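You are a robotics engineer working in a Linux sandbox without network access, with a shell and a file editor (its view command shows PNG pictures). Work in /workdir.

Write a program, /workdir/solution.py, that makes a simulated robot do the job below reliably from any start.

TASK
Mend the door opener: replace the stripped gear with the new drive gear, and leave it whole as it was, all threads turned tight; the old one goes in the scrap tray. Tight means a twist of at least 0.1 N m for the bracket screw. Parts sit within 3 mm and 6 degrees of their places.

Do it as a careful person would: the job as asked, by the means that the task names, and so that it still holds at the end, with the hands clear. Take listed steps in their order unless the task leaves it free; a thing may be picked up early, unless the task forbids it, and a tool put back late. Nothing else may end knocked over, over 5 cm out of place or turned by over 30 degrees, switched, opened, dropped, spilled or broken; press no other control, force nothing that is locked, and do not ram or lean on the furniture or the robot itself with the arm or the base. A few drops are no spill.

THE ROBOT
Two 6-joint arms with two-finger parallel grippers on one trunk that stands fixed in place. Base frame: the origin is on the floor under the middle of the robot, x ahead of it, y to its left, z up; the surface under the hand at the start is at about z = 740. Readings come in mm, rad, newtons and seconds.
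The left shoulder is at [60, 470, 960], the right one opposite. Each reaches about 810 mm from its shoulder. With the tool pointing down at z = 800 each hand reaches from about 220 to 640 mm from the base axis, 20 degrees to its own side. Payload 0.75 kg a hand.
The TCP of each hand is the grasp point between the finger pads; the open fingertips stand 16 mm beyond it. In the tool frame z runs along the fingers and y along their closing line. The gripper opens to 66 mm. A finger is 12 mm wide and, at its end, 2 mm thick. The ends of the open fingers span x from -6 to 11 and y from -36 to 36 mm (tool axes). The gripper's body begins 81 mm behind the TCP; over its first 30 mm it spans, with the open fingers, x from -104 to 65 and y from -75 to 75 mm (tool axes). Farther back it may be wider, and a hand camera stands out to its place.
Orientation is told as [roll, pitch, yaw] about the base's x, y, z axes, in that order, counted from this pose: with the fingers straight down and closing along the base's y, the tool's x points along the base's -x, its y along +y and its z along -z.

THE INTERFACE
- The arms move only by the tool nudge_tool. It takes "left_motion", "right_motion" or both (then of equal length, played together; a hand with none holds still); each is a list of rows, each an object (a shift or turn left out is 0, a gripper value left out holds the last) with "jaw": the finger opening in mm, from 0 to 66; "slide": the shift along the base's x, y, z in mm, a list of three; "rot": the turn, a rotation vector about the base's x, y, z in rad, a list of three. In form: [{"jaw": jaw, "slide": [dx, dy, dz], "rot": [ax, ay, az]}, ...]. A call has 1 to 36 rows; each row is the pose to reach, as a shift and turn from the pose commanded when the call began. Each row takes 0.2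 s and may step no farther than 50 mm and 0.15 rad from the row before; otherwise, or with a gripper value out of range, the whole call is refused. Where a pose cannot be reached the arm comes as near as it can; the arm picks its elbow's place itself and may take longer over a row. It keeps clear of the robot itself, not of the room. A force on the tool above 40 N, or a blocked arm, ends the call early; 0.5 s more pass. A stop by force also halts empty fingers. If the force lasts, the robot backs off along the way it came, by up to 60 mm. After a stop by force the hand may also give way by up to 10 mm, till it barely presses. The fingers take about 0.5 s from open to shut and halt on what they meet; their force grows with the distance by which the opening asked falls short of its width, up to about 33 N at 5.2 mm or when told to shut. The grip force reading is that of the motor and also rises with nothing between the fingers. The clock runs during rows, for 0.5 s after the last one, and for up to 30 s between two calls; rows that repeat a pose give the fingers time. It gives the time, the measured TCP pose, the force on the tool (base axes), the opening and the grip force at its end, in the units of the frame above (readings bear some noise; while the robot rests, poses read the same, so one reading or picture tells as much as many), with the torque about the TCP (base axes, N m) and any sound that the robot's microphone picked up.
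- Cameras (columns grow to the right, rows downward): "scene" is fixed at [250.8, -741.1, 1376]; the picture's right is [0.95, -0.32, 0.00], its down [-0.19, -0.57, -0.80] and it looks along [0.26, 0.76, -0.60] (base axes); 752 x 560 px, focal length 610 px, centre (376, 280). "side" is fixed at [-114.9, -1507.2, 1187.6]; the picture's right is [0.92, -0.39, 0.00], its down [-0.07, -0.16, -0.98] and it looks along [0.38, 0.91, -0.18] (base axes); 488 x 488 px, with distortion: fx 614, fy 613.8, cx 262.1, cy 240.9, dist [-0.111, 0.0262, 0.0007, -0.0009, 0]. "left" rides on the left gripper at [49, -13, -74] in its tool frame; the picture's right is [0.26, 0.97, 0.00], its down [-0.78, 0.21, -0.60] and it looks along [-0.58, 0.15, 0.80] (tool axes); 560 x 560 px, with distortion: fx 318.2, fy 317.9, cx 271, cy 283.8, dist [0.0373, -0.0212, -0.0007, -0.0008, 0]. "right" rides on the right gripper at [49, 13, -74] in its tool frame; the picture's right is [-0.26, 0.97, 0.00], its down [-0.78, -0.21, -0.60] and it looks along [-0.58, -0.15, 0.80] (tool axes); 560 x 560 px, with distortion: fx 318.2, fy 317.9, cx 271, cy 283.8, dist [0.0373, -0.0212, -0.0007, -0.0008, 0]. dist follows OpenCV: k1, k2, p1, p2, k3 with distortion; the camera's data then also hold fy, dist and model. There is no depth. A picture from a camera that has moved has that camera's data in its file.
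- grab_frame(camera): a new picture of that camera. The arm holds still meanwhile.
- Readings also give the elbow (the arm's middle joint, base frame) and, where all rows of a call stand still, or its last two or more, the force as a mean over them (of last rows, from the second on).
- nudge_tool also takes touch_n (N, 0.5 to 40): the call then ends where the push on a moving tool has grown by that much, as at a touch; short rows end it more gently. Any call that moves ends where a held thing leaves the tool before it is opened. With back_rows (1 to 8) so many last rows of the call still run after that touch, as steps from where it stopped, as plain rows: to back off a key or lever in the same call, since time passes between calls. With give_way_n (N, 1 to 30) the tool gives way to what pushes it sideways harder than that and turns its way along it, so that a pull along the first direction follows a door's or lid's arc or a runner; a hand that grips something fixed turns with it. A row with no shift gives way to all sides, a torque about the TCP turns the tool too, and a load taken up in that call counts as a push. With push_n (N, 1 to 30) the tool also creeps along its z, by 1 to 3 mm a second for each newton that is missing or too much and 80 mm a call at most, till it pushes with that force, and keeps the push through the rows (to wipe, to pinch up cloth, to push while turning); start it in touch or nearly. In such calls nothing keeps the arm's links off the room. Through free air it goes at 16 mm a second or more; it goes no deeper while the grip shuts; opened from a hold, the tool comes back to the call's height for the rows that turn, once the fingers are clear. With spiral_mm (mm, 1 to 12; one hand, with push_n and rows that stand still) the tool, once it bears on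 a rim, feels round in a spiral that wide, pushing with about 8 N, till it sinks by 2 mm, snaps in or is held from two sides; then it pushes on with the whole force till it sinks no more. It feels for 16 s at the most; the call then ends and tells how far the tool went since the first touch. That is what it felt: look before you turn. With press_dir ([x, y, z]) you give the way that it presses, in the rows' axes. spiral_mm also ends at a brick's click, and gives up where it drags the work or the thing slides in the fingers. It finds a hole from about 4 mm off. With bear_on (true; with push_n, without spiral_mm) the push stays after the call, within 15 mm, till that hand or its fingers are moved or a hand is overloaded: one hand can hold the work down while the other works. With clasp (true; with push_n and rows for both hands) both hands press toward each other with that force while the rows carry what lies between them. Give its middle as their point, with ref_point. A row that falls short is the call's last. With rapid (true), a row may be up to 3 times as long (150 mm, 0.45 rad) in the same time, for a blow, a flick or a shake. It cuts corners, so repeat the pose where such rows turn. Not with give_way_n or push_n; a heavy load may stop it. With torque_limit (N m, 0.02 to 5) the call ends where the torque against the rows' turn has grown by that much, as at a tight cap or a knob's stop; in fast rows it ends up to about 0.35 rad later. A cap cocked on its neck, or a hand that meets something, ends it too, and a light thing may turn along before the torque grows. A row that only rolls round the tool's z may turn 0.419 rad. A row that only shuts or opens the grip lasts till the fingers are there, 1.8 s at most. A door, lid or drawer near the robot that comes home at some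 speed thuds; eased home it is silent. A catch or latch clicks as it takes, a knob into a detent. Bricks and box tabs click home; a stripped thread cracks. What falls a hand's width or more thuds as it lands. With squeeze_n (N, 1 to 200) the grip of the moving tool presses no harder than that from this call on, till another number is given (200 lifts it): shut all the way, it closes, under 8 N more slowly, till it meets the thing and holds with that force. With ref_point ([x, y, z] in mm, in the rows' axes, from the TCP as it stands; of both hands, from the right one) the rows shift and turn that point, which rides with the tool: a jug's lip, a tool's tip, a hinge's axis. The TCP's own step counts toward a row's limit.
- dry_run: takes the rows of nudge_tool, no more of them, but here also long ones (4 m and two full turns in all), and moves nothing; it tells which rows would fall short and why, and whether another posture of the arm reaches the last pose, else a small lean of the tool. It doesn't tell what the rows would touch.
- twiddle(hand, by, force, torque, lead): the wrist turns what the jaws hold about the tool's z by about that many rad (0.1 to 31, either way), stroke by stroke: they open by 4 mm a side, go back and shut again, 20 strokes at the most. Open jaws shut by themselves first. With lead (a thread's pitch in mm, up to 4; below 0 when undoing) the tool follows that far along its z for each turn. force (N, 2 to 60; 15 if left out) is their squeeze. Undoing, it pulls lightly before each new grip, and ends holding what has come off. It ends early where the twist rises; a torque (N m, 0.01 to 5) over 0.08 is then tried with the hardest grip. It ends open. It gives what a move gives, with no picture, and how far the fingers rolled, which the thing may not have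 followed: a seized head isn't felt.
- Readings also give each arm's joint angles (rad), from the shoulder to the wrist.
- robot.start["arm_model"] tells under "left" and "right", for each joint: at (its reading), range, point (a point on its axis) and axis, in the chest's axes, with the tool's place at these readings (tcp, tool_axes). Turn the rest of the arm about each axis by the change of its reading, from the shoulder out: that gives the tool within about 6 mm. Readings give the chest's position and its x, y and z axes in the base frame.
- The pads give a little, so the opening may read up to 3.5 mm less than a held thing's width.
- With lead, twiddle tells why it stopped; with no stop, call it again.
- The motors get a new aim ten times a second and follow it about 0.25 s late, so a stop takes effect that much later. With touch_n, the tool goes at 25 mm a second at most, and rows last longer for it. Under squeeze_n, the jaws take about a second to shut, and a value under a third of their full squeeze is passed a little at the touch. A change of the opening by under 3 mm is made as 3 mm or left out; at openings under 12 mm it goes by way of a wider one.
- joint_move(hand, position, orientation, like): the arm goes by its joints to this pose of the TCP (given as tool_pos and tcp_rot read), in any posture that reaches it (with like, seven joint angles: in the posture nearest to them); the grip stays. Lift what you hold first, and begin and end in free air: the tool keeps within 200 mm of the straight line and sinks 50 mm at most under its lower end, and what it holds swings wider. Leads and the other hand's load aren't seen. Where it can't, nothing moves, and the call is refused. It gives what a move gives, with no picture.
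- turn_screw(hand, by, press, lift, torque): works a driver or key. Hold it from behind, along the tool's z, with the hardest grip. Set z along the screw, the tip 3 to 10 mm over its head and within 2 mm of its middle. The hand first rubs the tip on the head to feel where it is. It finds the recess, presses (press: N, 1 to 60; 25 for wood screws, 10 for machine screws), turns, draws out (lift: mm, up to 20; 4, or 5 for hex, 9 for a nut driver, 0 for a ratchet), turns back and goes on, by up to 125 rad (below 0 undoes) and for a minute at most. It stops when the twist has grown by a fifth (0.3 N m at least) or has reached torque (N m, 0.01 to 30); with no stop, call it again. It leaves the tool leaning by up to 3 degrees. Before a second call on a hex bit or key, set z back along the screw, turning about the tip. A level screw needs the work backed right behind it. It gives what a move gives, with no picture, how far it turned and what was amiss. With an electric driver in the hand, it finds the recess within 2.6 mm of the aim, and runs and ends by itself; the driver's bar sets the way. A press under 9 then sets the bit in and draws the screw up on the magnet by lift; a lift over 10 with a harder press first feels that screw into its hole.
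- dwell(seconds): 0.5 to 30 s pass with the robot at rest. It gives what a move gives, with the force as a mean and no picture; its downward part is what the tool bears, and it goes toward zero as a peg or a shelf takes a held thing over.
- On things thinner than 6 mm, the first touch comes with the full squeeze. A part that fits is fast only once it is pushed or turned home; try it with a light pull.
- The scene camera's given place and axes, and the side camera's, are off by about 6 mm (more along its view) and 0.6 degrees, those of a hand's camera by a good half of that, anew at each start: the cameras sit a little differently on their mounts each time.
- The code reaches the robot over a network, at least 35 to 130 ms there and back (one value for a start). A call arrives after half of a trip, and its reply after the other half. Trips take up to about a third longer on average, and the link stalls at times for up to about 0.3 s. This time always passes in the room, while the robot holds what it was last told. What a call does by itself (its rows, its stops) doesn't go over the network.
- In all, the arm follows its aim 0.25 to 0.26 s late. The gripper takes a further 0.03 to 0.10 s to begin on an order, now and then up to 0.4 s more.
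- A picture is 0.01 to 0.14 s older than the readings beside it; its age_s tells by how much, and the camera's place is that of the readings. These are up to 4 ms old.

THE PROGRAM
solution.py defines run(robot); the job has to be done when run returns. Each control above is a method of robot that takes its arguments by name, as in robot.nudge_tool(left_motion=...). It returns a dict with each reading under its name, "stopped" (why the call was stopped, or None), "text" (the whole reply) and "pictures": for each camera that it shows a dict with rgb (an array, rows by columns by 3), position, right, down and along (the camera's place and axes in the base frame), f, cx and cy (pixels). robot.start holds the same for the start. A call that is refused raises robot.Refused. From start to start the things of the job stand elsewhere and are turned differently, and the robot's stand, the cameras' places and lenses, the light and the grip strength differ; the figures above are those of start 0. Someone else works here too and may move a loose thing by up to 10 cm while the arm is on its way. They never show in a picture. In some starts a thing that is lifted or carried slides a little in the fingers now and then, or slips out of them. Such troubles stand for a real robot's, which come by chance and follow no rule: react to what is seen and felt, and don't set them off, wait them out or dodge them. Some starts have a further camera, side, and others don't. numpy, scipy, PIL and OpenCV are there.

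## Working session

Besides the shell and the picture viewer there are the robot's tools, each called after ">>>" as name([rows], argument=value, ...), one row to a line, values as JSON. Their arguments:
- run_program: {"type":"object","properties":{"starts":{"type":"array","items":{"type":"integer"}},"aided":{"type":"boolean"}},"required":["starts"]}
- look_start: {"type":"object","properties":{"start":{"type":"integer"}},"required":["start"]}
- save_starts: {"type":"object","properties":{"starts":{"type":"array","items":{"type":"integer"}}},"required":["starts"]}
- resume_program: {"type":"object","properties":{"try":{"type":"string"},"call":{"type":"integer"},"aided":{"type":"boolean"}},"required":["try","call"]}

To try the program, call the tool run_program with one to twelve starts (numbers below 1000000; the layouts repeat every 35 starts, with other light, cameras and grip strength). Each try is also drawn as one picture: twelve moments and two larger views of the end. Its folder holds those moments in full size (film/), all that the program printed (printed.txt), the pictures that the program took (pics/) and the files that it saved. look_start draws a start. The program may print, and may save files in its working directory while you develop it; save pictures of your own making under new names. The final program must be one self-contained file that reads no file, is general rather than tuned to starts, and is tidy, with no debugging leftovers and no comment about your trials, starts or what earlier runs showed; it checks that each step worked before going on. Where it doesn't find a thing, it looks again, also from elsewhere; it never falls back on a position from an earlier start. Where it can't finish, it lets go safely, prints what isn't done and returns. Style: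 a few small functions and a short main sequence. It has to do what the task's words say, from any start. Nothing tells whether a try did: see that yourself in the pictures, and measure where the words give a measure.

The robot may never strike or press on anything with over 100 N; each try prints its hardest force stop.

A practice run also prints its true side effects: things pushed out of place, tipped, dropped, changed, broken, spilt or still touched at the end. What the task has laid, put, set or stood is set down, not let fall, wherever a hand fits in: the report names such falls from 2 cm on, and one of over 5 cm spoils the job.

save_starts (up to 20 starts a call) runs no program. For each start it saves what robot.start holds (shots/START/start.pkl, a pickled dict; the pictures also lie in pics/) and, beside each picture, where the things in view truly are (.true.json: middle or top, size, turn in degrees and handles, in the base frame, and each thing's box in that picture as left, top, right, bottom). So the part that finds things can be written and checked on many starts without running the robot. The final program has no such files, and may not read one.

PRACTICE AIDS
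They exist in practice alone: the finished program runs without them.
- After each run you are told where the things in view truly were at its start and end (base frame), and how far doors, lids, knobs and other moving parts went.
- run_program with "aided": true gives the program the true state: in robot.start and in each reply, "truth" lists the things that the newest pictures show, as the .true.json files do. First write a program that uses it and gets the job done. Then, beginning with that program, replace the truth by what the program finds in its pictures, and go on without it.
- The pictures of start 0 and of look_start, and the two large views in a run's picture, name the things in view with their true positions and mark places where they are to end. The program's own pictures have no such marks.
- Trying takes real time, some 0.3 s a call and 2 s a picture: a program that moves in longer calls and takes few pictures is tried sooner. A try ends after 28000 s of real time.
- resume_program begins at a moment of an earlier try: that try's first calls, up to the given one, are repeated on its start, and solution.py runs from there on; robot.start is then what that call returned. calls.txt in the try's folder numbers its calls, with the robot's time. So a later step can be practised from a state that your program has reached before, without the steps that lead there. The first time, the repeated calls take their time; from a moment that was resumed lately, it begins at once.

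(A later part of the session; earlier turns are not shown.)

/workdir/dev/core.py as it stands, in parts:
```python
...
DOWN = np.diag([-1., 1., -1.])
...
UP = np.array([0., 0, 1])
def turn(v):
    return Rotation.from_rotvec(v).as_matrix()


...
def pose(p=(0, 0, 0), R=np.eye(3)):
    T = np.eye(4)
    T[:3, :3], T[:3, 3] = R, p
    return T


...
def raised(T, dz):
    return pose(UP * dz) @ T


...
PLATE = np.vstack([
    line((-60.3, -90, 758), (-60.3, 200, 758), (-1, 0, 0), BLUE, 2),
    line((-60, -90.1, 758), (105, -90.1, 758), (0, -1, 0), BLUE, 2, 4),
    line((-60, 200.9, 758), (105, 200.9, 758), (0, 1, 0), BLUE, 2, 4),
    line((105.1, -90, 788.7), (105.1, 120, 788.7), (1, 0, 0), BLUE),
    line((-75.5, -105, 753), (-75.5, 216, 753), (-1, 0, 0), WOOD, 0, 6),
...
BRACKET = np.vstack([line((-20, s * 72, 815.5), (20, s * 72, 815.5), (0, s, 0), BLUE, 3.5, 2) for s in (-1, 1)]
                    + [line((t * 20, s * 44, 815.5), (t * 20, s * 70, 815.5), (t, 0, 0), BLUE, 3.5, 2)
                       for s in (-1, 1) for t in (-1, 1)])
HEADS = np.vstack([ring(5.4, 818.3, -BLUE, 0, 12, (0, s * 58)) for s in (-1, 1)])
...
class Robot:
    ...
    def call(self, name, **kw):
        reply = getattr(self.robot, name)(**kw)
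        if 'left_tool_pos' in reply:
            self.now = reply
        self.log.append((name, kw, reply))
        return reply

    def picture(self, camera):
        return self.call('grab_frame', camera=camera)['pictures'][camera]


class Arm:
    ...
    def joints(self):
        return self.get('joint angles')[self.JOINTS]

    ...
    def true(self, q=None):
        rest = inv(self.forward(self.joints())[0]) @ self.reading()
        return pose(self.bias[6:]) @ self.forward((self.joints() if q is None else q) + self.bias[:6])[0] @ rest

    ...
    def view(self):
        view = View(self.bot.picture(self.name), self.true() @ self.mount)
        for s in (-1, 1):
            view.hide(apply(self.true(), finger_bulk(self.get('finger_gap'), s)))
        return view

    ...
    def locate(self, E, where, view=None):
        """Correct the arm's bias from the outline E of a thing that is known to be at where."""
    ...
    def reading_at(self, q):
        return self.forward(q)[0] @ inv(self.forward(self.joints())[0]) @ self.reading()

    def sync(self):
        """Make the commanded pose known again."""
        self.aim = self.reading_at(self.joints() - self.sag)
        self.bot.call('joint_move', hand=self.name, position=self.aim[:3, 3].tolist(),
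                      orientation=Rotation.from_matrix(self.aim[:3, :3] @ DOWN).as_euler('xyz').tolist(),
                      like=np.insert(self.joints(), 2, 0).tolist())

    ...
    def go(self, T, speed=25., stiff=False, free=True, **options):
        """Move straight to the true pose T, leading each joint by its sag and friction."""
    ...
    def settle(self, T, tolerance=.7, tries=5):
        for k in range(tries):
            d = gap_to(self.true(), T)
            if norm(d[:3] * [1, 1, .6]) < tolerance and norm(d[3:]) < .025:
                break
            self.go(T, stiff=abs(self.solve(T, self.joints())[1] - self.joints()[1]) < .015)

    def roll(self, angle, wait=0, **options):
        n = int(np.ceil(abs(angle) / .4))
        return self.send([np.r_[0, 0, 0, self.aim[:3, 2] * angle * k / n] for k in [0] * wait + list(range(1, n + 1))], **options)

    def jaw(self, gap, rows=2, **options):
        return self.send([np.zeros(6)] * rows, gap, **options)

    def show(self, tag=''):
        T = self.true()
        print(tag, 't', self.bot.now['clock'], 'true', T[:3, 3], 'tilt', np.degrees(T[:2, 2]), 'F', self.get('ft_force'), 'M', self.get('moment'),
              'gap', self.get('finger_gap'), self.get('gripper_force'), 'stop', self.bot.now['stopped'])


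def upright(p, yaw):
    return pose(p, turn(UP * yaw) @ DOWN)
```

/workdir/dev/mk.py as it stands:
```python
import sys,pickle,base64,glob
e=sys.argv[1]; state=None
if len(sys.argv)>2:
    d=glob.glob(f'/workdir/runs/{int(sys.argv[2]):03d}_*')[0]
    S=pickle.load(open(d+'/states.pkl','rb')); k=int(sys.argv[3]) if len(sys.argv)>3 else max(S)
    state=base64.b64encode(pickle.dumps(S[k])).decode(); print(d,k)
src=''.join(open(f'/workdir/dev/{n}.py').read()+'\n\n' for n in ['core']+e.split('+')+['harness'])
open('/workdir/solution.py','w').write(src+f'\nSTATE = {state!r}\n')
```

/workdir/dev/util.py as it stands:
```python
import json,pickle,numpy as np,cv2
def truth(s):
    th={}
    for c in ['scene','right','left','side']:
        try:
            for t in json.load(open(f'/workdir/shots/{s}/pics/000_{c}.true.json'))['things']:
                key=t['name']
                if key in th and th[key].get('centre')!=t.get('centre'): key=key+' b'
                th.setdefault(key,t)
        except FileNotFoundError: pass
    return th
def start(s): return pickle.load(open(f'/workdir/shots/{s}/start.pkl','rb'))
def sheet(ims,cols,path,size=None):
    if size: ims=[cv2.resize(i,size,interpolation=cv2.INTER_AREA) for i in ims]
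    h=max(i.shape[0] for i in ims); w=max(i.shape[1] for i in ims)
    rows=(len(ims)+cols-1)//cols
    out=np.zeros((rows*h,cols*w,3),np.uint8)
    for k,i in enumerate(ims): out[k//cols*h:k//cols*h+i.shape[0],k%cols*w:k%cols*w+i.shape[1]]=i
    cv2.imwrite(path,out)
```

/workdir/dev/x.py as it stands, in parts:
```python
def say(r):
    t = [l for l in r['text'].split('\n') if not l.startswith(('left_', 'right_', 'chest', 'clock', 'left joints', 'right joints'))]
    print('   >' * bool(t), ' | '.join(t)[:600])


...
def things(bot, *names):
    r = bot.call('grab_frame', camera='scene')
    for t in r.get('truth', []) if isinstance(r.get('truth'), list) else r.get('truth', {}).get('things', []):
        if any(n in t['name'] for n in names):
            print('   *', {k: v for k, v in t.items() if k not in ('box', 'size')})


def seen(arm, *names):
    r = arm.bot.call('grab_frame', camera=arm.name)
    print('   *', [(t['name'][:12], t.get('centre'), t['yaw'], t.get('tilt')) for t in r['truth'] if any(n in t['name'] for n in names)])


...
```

```bash
cd /workdir/dev; python3 -c "
from util import *
s=start(5); print(s['arm_model']['right']['range'])
for k in (0,1,5,11,23): print(truth(k)['cross screwdriver'], truth(k)['screw block']['centre'],truth(k)['screw block']['yaw'])
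"; cat > e13.py <<'E'
def main(bot, L, R):
    R.aim = R.reading_at(R.joints() - R.sag)
    c = np.array([400., -40, 0]); W = pose(c); E = np.vstack([PLATE, BRACKET, HEADS])
    R.jaw(60, squeeze_n=200); R.go(raised(R.true(), 60)); R.sync(); R.roll(0 - R.joints()[5])
    R.go(upright([400, -150, 1010], .9)); R.locate(E, W)
    R.go(upright([425, -331, 1010], 1.57)); R.view()
    R.go(upright([425, -331, 985], 1.57)); R.view(); R.go(upright([425, -331, 985], 0.)); R.view()
    R.go(upright([425, -331, 900], 0.), speed=10); R.show(); R.view()
    R.jaw(0, 3); R.show(); R.view(); seen(R, 'driver')
    say(R.go(upright([425, -331, 1020], 0.), speed=10)); R.show(); R.view(); things(bot, 'driver')
    bot.picture('side')
E
python3 mk.py x+e13 18
```

```text
[[-3.05433, 3.05433], [-1.81514, 1.22173], [0.0, 0.0], [0.03491, 3.10669], [-3.05433, 3.05433], [-1.8326, 2.19911], [-3.05433, 3.05433]]
{'name': 'cross screwdriver', 'centre': [424.0, -339.0, 848.0], 'size': [204.0, 34.0, 31.0], 'yaw': -96.0, 'tilt': 86, 'foot_top_z': [745.0, 951.0], 'handles': [[424.0, -335.0, 905.0]], 'box': [393, 341, 427, 444]} [408.0, -278.0, 775.0] -78.0
{'name': 'cross screwdriver', 'centre': [458.0, -364.0, 848.0], 'size': [204.0, 34.0, 31.0], 'yaw': -91.0, 'tilt': 86, 'foot_top_z': [745.0, 951.0], 'handles': [[458.0, -360.0, 905.0]], 'box': [387, 397, 424, 489]} [437.0, -304.0, 775.0] -73.0
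{'name': 'cross screwdriver', 'centre': [424.0, -335.0, 848.0], 'size': [204.0, 34.0, 31.0], 'yaw': -105.0, 'tilt': 86, 'foot_top_z': [745.0, 951.0], 'handles': [[425.0, -331.0, 905.0]], 'box': [306, 413, 335, 470]} [418.0, -272.0, 775.0] -87.0
{'name': 'cross screwdriver', 'centre': [352.0, -446.0, 848.0], 'size': [204.0, 34.0, 31.0], 'yaw': -130.0, 'tilt': 86, 'foot_top_z': [745.0, 951.0], 'handles': [[354.0, -442.0, 905.0]], 'box': [328, 431, 355, 510]} [373.0, -386.0, 775.0] -112.0
{'name': 'cross screwdriver', 'centre': [325.0, -303.0, 848.0], 'size': [204.0, 34.0, 31.0], 'yaw': -111.0, 'tilt': 86, 'foot_top_z': [745.0, 951.0], 'handles': [[326.0, -299.0, 905.0]], 'box': [535, 216, 572, 302]} [325.0, -240.0, 775.0] -93.0
/workdir/runs/018_start5 249
```

>>> resume_program(try="018_start5", call=249, aided=true)

```text
start 5: the program ran to its end; ended at 458 s after 21 calls; force stops 0; side effects: opn driver is still touched; picture: runs/022_start5/film.png
truly, at the start (base frame, mm): new drive gear middle [399.0, 272.0, 755.0], turned -113.0 degrees; bearing bracket middle [400.0, -40.0, 818.0], turned -90.0 degrees; chain sprocket middle [400.0, -40.0, 833.0], turned -90.0 degrees; bracket screw middle [400.0, 18.0, 811.0], turned -90.0 degrees; bracket screw middle [400.0, -98.0, 811.0], turned -90.0 degrees; shaft cap middle [400.0, -40.0, 851.0], turned -90.0 degrees; stripped gear middle [400.0, -40.0, 789.0], turned -90.0 degrees; scrap tray inside top [538.0, -281.0, 744.0], turned -7.0 degrees; cross screwdriver middle [424.0, -335.0, 848.0], turned -105.0 degrees; screw block middle [418.0, -272.0, 775.0], turned -87.0 degrees; scrap tray middle [538.0, -281.0, 754.0], turned -97.0 degrees
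truly, at the end (base frame, mm): new drive gear middle [399.0, 272.0, 755.0], turned -113.0 degrees; bearing bracket middle [400.0, -40.0, 818.0], turned -90.0 degrees; chain sprocket middle [400.0, -39.0, 833.0], turned -87.0 degrees; bracket screw middle [400.0, 18.0, 811.0], turned -89.0 degrees; bracket screw middle [400.0, -98.0, 811.0], turned 86.0 degrees; shaft cap middle [305.0, -61.0, 748.0], turned -91.0 degrees; stripped gear middle [400.0, -40.0, 789.0], turned -90.0 degrees; scrap tray inside top [538.0, -281.0, 744.0], turned -7.0 degrees; cross screwdriver middle [424.0, -334.0, 969.0], turned -103.0 degrees; screw block middle [418.0, -272.0, 775.0], turned -87.0 degrees; scrap tray middle [538.0, -281.0, 754.0], turned -97.0 degrees
  locate right d [ 0.51  0.09 -0.4 ] [ 0.04 -0.03 -0.06] good 0.96 sd [0.63 0.47 0.56]
 t 452.0 true [ 425.22 -330.97  900.4 ] tilt [0.21 0.08] F [0.9 0.4 2.8] M [ 0.    0.22 -0.02] gap 60.1 0.0 stop None
 t 453.6 true [ 425.22 -330.97  900.  ] tilt [0.21 0.08] F [-2.1 -1.5  4. ] M [-0.05  0.12 -0.01] gap 27.8 25.7 stop None
   * [('cross screwd', [424.0, -335.0, 848.0], -105.0, 86)]
 
 t 457.6 true [ 424.65 -330.72 1021.18] tilt [0.18 0.14] F [ 2.5  1.6 -3.4] M [ 0.02 -0.18  0.  ] gap 27.8 26.0 stop None
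   * {'name': 'cross screwdriver', 'centre': [424.0, -334.0, 969.0], 'yaw': -103.0, 'tilt': 86, 'foot_top_z': [866.0, 1072.0], 'handles': [[425.0, -330.0, 1025.0]]}
## call 270 end
```

```bash
cd /workdir; cat > dev/last.py <<'E'
import cv2,glob,sys
sys.path.insert(0,'/workdir/dev'); from util import sheet
a=sys.argv[1:]
d=sorted(glob.glob('/workdir/runs/*'))[-1] if a[0]=='-' else glob.glob(f'/workdir/runs/{int(a[0]):03d}_*')[0] if a[0].isdigit() else '/workdir/runs/'+a[0]
fs=sorted(glob.glob(d+'/pics/*'+a[1].replace('all','')+'.png'),key=lambda f:int(f.split('/')[-1].split('_')[0]))
fs=eval('fs['+a[2]+']'); cols=int(a[3]); print([f.split('/')[-1] for f in fs])
ims=[cv2.imread(f) for f in fs]
if len(a)>5:
    x,y,w=map(int,a[5].split(',')); ims=[i[y:y+w,x:x+w] for i in ims]
if len(a)>4: ims=[cv2.resize(i,(int(a[4]),int(a[4])*i.shape[0]//i.shape[1]),interpolation=cv2.INTER_CUBIC if int(a[4])>i.shape[1] else cv2.INTER_AREA) for i in ims]
sheet(ims,cols,'/workdir/dev/a.png')
E
python3 dev/last.py - all -9: 3 520
```

```text
['304_right.png', '306_right.png', '308_right.png', '310_right.png', '312_right.png', '314_right.png', '316_right.png', '317_scene.png', '318_side.png']
```

View /workdir/dev/a.png

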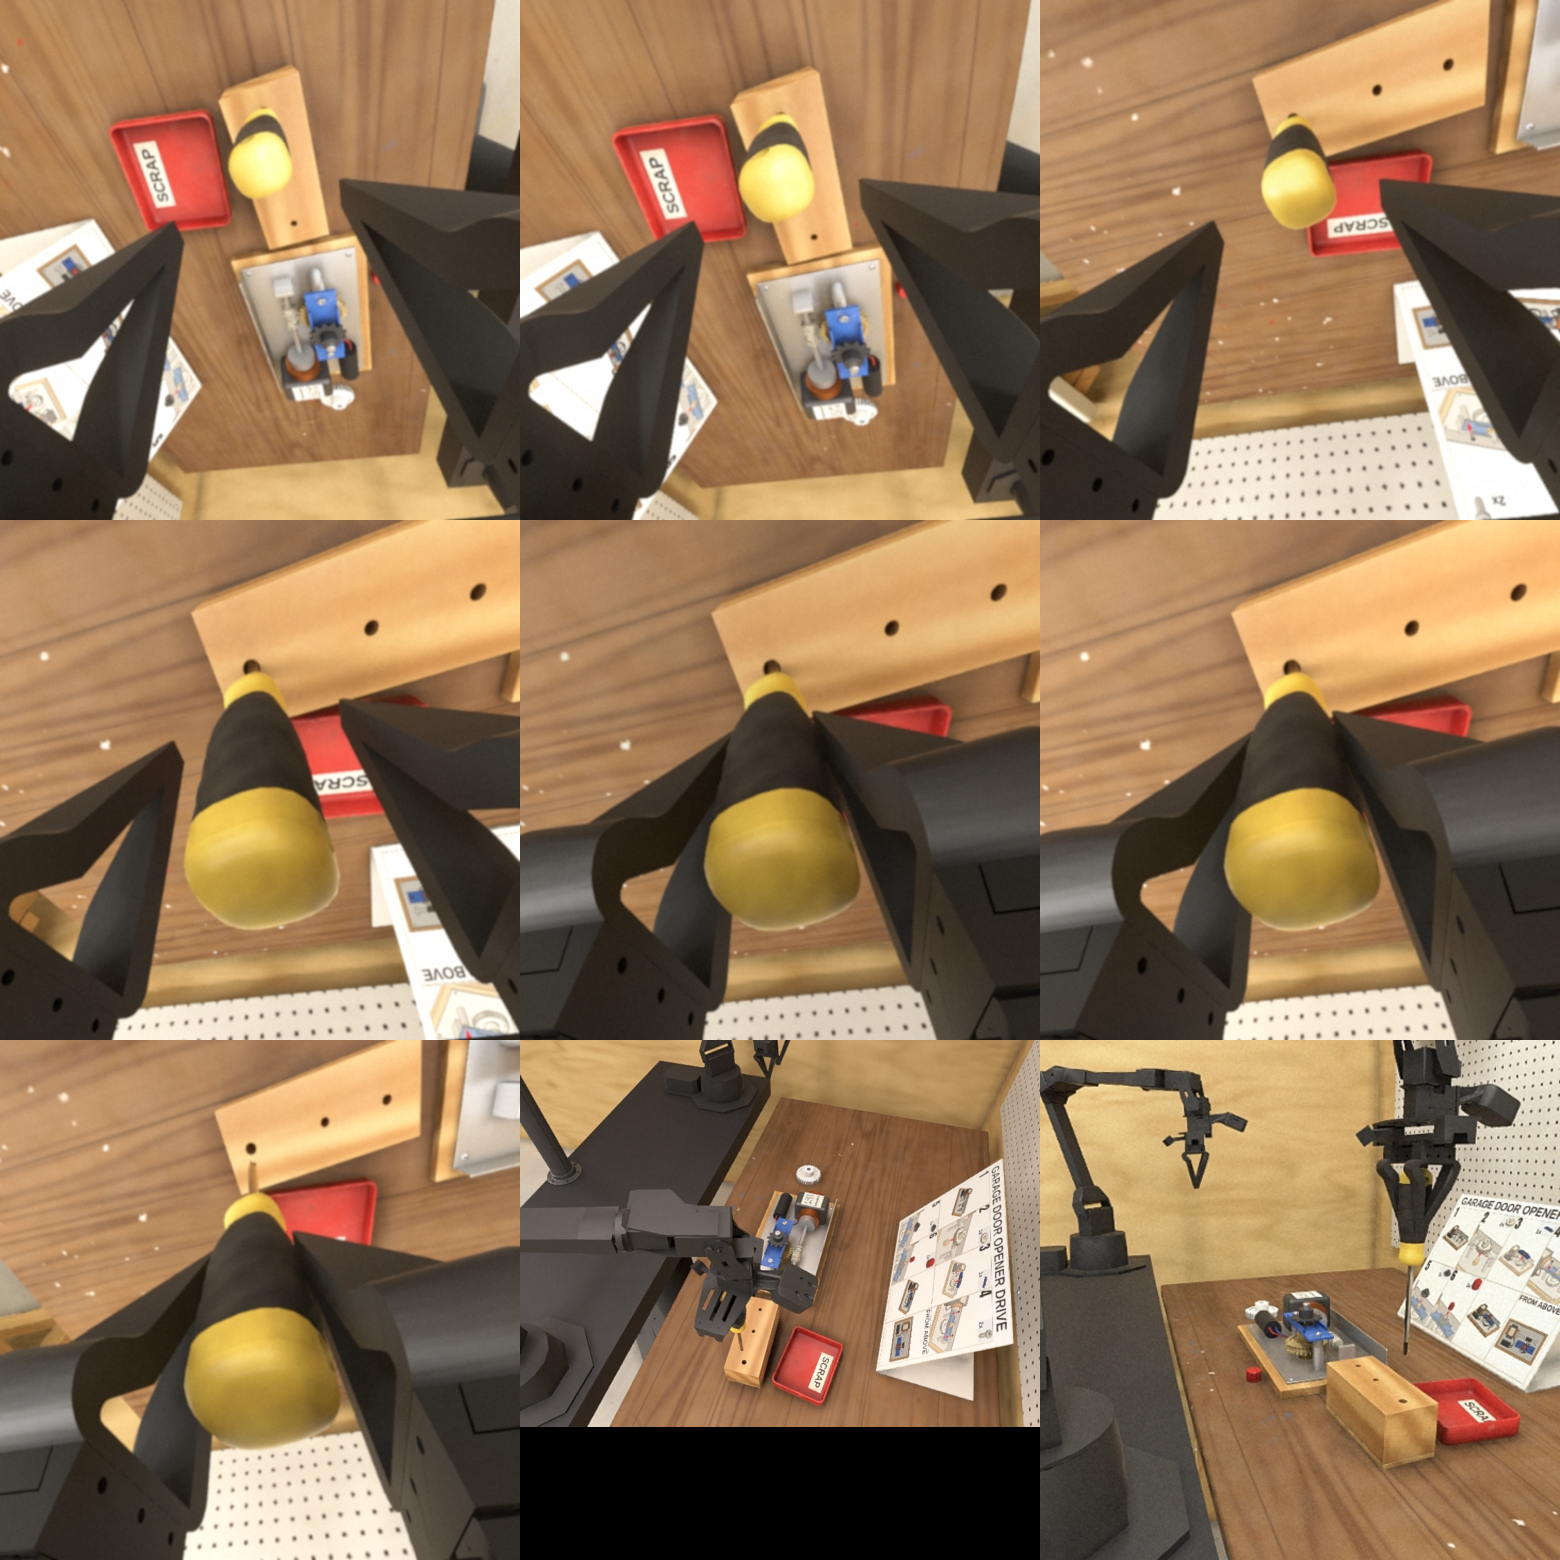

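```bash
cd /workdir/dev; cat > e13.py <<'E'
def main(bot, L, R):
    R.aim = R.reading_at(R.joints() - R.sag)
    c = np.array([400., -40, 0]); W = pose(c); E = np.vstack([PLATE, BRACKET, HEADS])
    R.jaw(60, squeeze_n=200); R.go(raised(R.true(), 60)); R.sync(); R.roll(0 - R.joints()[5])
    R.go(upright([400, -150, 1010], .9)); R.locate(E, W)
    lean = turn([-.068, .016, 0])
    T = pose([424.8, -331.3, 895], lean @ turn(UP * .1) @ DOWN)
    R.go(T @ pose([0, 0, -100])); R.go(T, speed=10); R.settle(T); R.jaw(0, 3); R.show()
    R.go(T @ pose([0, 0, -100]), speed=10); things(bot, 'driver'); R.show()
    T = upright([400, -98, 975], .9)
    R.go(raised(T, 25)); R.locate(E, W); R.settle(raised(T, 25)); things(bot, 'driver')
    R.go(T, speed=5); R.settle(T); R.show(); R.view(); things(bot, 'driver', 'bracket screw'); bot.picture('side')
    bot.mark('tip over')
    r = bot.call('turn_screw', hand='right', by=3., press=10, lift=4, torque=.2); say(r); R.show(); R.view(); things(bot, 'driver', 'bracket screw')
E
python3 mk.py x+e13 18
```

```text
/workdir/runs/018_start5 249
```

>>> resume_program(try="018_start5", call=249, aided=true)

```text
start 5: the program ran to its end; ended at 494 s after 30 calls; force stops 0; side effects: opn driver is still touched; picture: runs/023_start5/film.png
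truly, at the start (base frame, mm): new drive gear middle [399.0, 272.0, 755.0], turned -113.0 degrees; bearing bracket middle [400.0, -40.0, 818.0], turned -90.0 degrees; chain sprocket middle [400.0, -40.0, 833.0], turned -90.0 degrees; bracket screw middle [400.0, 18.0, 811.0], turned -90.0 degrees; bracket screw middle [400.0, -98.0, 811.0], turned -90.0 degrees; shaft cap middle [400.0, -40.0, 851.0], turned -90.0 degrees; stripped gear middle [400.0, -40.0, 789.0], turned -90.0 degrees; scrap tray inside top [538.0, -281.0, 744.0], turned -7.0 degrees; cross screwdriver middle [424.0, -335.0, 848.0], turned -105.0 degrees; screw block middle [418.0, -272.0, 775.0], turned -87.0 degrees; scrap tray middle [538.0, -281.0, 754.0], turned -97.0 degrees
truly, at the end (base frame, mm): new drive gear middle [399.0, 272.0, 755.0], turned -113.0 degrees; bearing bracket middle [400.0, -40.0, 818.0], turned -90.0 degrees; chain sprocket middle [400.0, -39.0, 833.0], turned -87.0 degrees; bracket screw middle [400.0, 18.0, 811.0], turned -89.0 degrees; bracket screw middle [400.0, -98.0, 811.0], turned 86.0 degrees; shaft cap middle [305.0, -61.0, 748.0], turned -91.0 degrees; stripped gear middle [400.0, -40.0, 789.0], turned -90.0 degrees; scrap tray inside top [538.0, -281.0, 744.0], turned -7.0 degrees; cross screwdriver middle [402.0, -114.0, 906.0], turned -21.0 degrees; screw block middle [418.0, -272.0, 775.0], turned -87.0 degrees; scrap tray middle [538.0, -281.0, 754.0], turned -97.0 degrees; leaflet middle [774.0, -42.0, 873.0], turned -91.0 degrees
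  locate right d [ 0.51  0.09 -0.4 ] [ 0.04 -0.03 -0.06] good 0.96 sd [0.63 0.47 0.56]
 t 451.3 true [ 424.5  -330.85  895.72] tilt [-0.91 -4.09] F [5.6 2.8 0. ] M [-0.05  0.19 -0.03] gap 26.9 26.4 stop None
   * {'name': 'cross screwdriver', 'centre': [424.0, -328.0, 948.0], 'yaw': -107.0, 'tilt': 87, 'foot_top_z': [844.0, 1051.0], 'handles': [[425.0, -324.0, 1004.0]]}
 t 454.7 true [ 424.72 -324.06  995.05] tilt [-1.06 -3.8 ] F [ 1.9  0.8 -5.1] M [ 0.06 -0.22 -0.01] gap 26.8 26.0 stop None
  locate right d [-0.19 -0.08 -0.05] [-0.01  0.06 -0.04] good 0.89 sd [0.46 0.4  0.58]
   * {'name': 'cross screwdriver', 'centre': [400.0, -99.0, 953.0], 'yaw': 116.0, 'tilt': 90, 'foot_top_z': [851.0, 1055.0], 'handles': [[400.0, -99.0, 1010.0]]}
 t 466.3 true [400.34 -97.53 975.56] tilt [0.16 0.01] F [3.  3.2 1.2] M [0.02 0.02 0.01] gap 26.8 26.1 stop None
   * {'name': 'bracket screw', 'centre': [400.0, 18.0, 811.0], 'yaw': -89.0, 'tilt': 0, 'foot_top_z': [802.0, 820.0]}
   * {'name': 'bracket screw', 'centre': [400.0, -98.0, 811.0], 'yaw': 86.0, 'tilt': 0, 'foot_top_z': [802.0, 820.0]}
   * {'name': 'cross screwdriver', 'centre': [400.0, -99.0, 928.0], 'yaw': 116.0, 'tilt': 90, 'foot_top_z': [826.0, 1030.0], 'handles': [[400.0, -99.0, 984.0]]}
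## call 276 tip over
   > turned: 0.0 | stopped: the bit has slid off the head
 t 493.6 true [ 390.31 -108.43  950.63] tilt [24.81 -7.58] F [-0.5 -1.9 -4.7] M [ 0.12 -0.15  0.1 ] gap 26.9 25.8 stop the bit has slid off the head
   * {'name': 'bracket screw', 'centre': [400.0, 18.0, 811.0], 'yaw': -89.0, 'tilt': 0, 'foot_top_z': [802.0, 820.0]}
   * {'name': 'bracket screw', 'centre': [400.0, -98.0, 811.0], 'yaw': 86.0, 'tilt': 0, 'foot_top_z': [802.0, 820.0]}
   * {'name': 'cross screwdriver', 'centre': [402.0, -114.0, 905.0], 'yaw': -21.0, 'tilt': 86, 'foot_top_z': [802.0, 1009.0], 'handles': [[388.0, -109.0, 960.0]]}
## call 279 end
```

```bash
cd /workdir; head -8 $(ls -d runs/* | tail -1)/printed.txt; python3 dev/last.py - right -2: 2 780 180,40,200
```

```text
  locate right d [ 0.51  0.09 -0.4 ] [ 0.04 -0.03 -0.06] good 0.96 sd [0.63 0.47 0.56]
 t 451.3 true [ 424.5  -330.85  895.72] tilt [-0.91 -4.09] F [5.6 2.8 0. ] M [-0.05  0.19 -0.03] gap 26.9 26.4 stop None
   * {'name': 'cross screwdriver', 'centre': [424.0, -328.0, 948.0], 'yaw': -107.0, 'tilt': 87, 'foot_top_z': [844.0, 1051.0], 'handles': [[425.0, -324.0, 1004.0]]}
 t 454.7 true [ 424.72 -324.06  995.05] tilt [-1.06 -3.8 ] F [ 1.9  0.8 -5.1] M [ 0.06 -0.22 -0.01] gap 26.8 26.0 stop None
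  locate right d [-0.19 -0.08 -0.05] [-0.01  0.06 -0.04] good 0.89 sd [0.46 0.4  0.58]
   * {'name': 'cross screwdriver', 'centre': [400.0, -99.0, 953.0], 'yaw': 116.0, 'tilt': 90, 'foot_top_z': [851.0, 1055.0], 'handles': [[400.0, -99.0, 1010.0]]}
 t 466.3 true [400.34 -97.53 975.56] tilt [0.16 0.01] F [3.  3.2 1.2] M [0.02 0.02 0.01] gap 26.8 26.1 stop None
   * {'name': 'bracket screw', 'centre': [400.0, 18.0, 811.0], 'yaw': -89.0, 'tilt': 0, 'foot_top_z': [802.0, 820.0]}
['322_right.png', '327_right.png']
```

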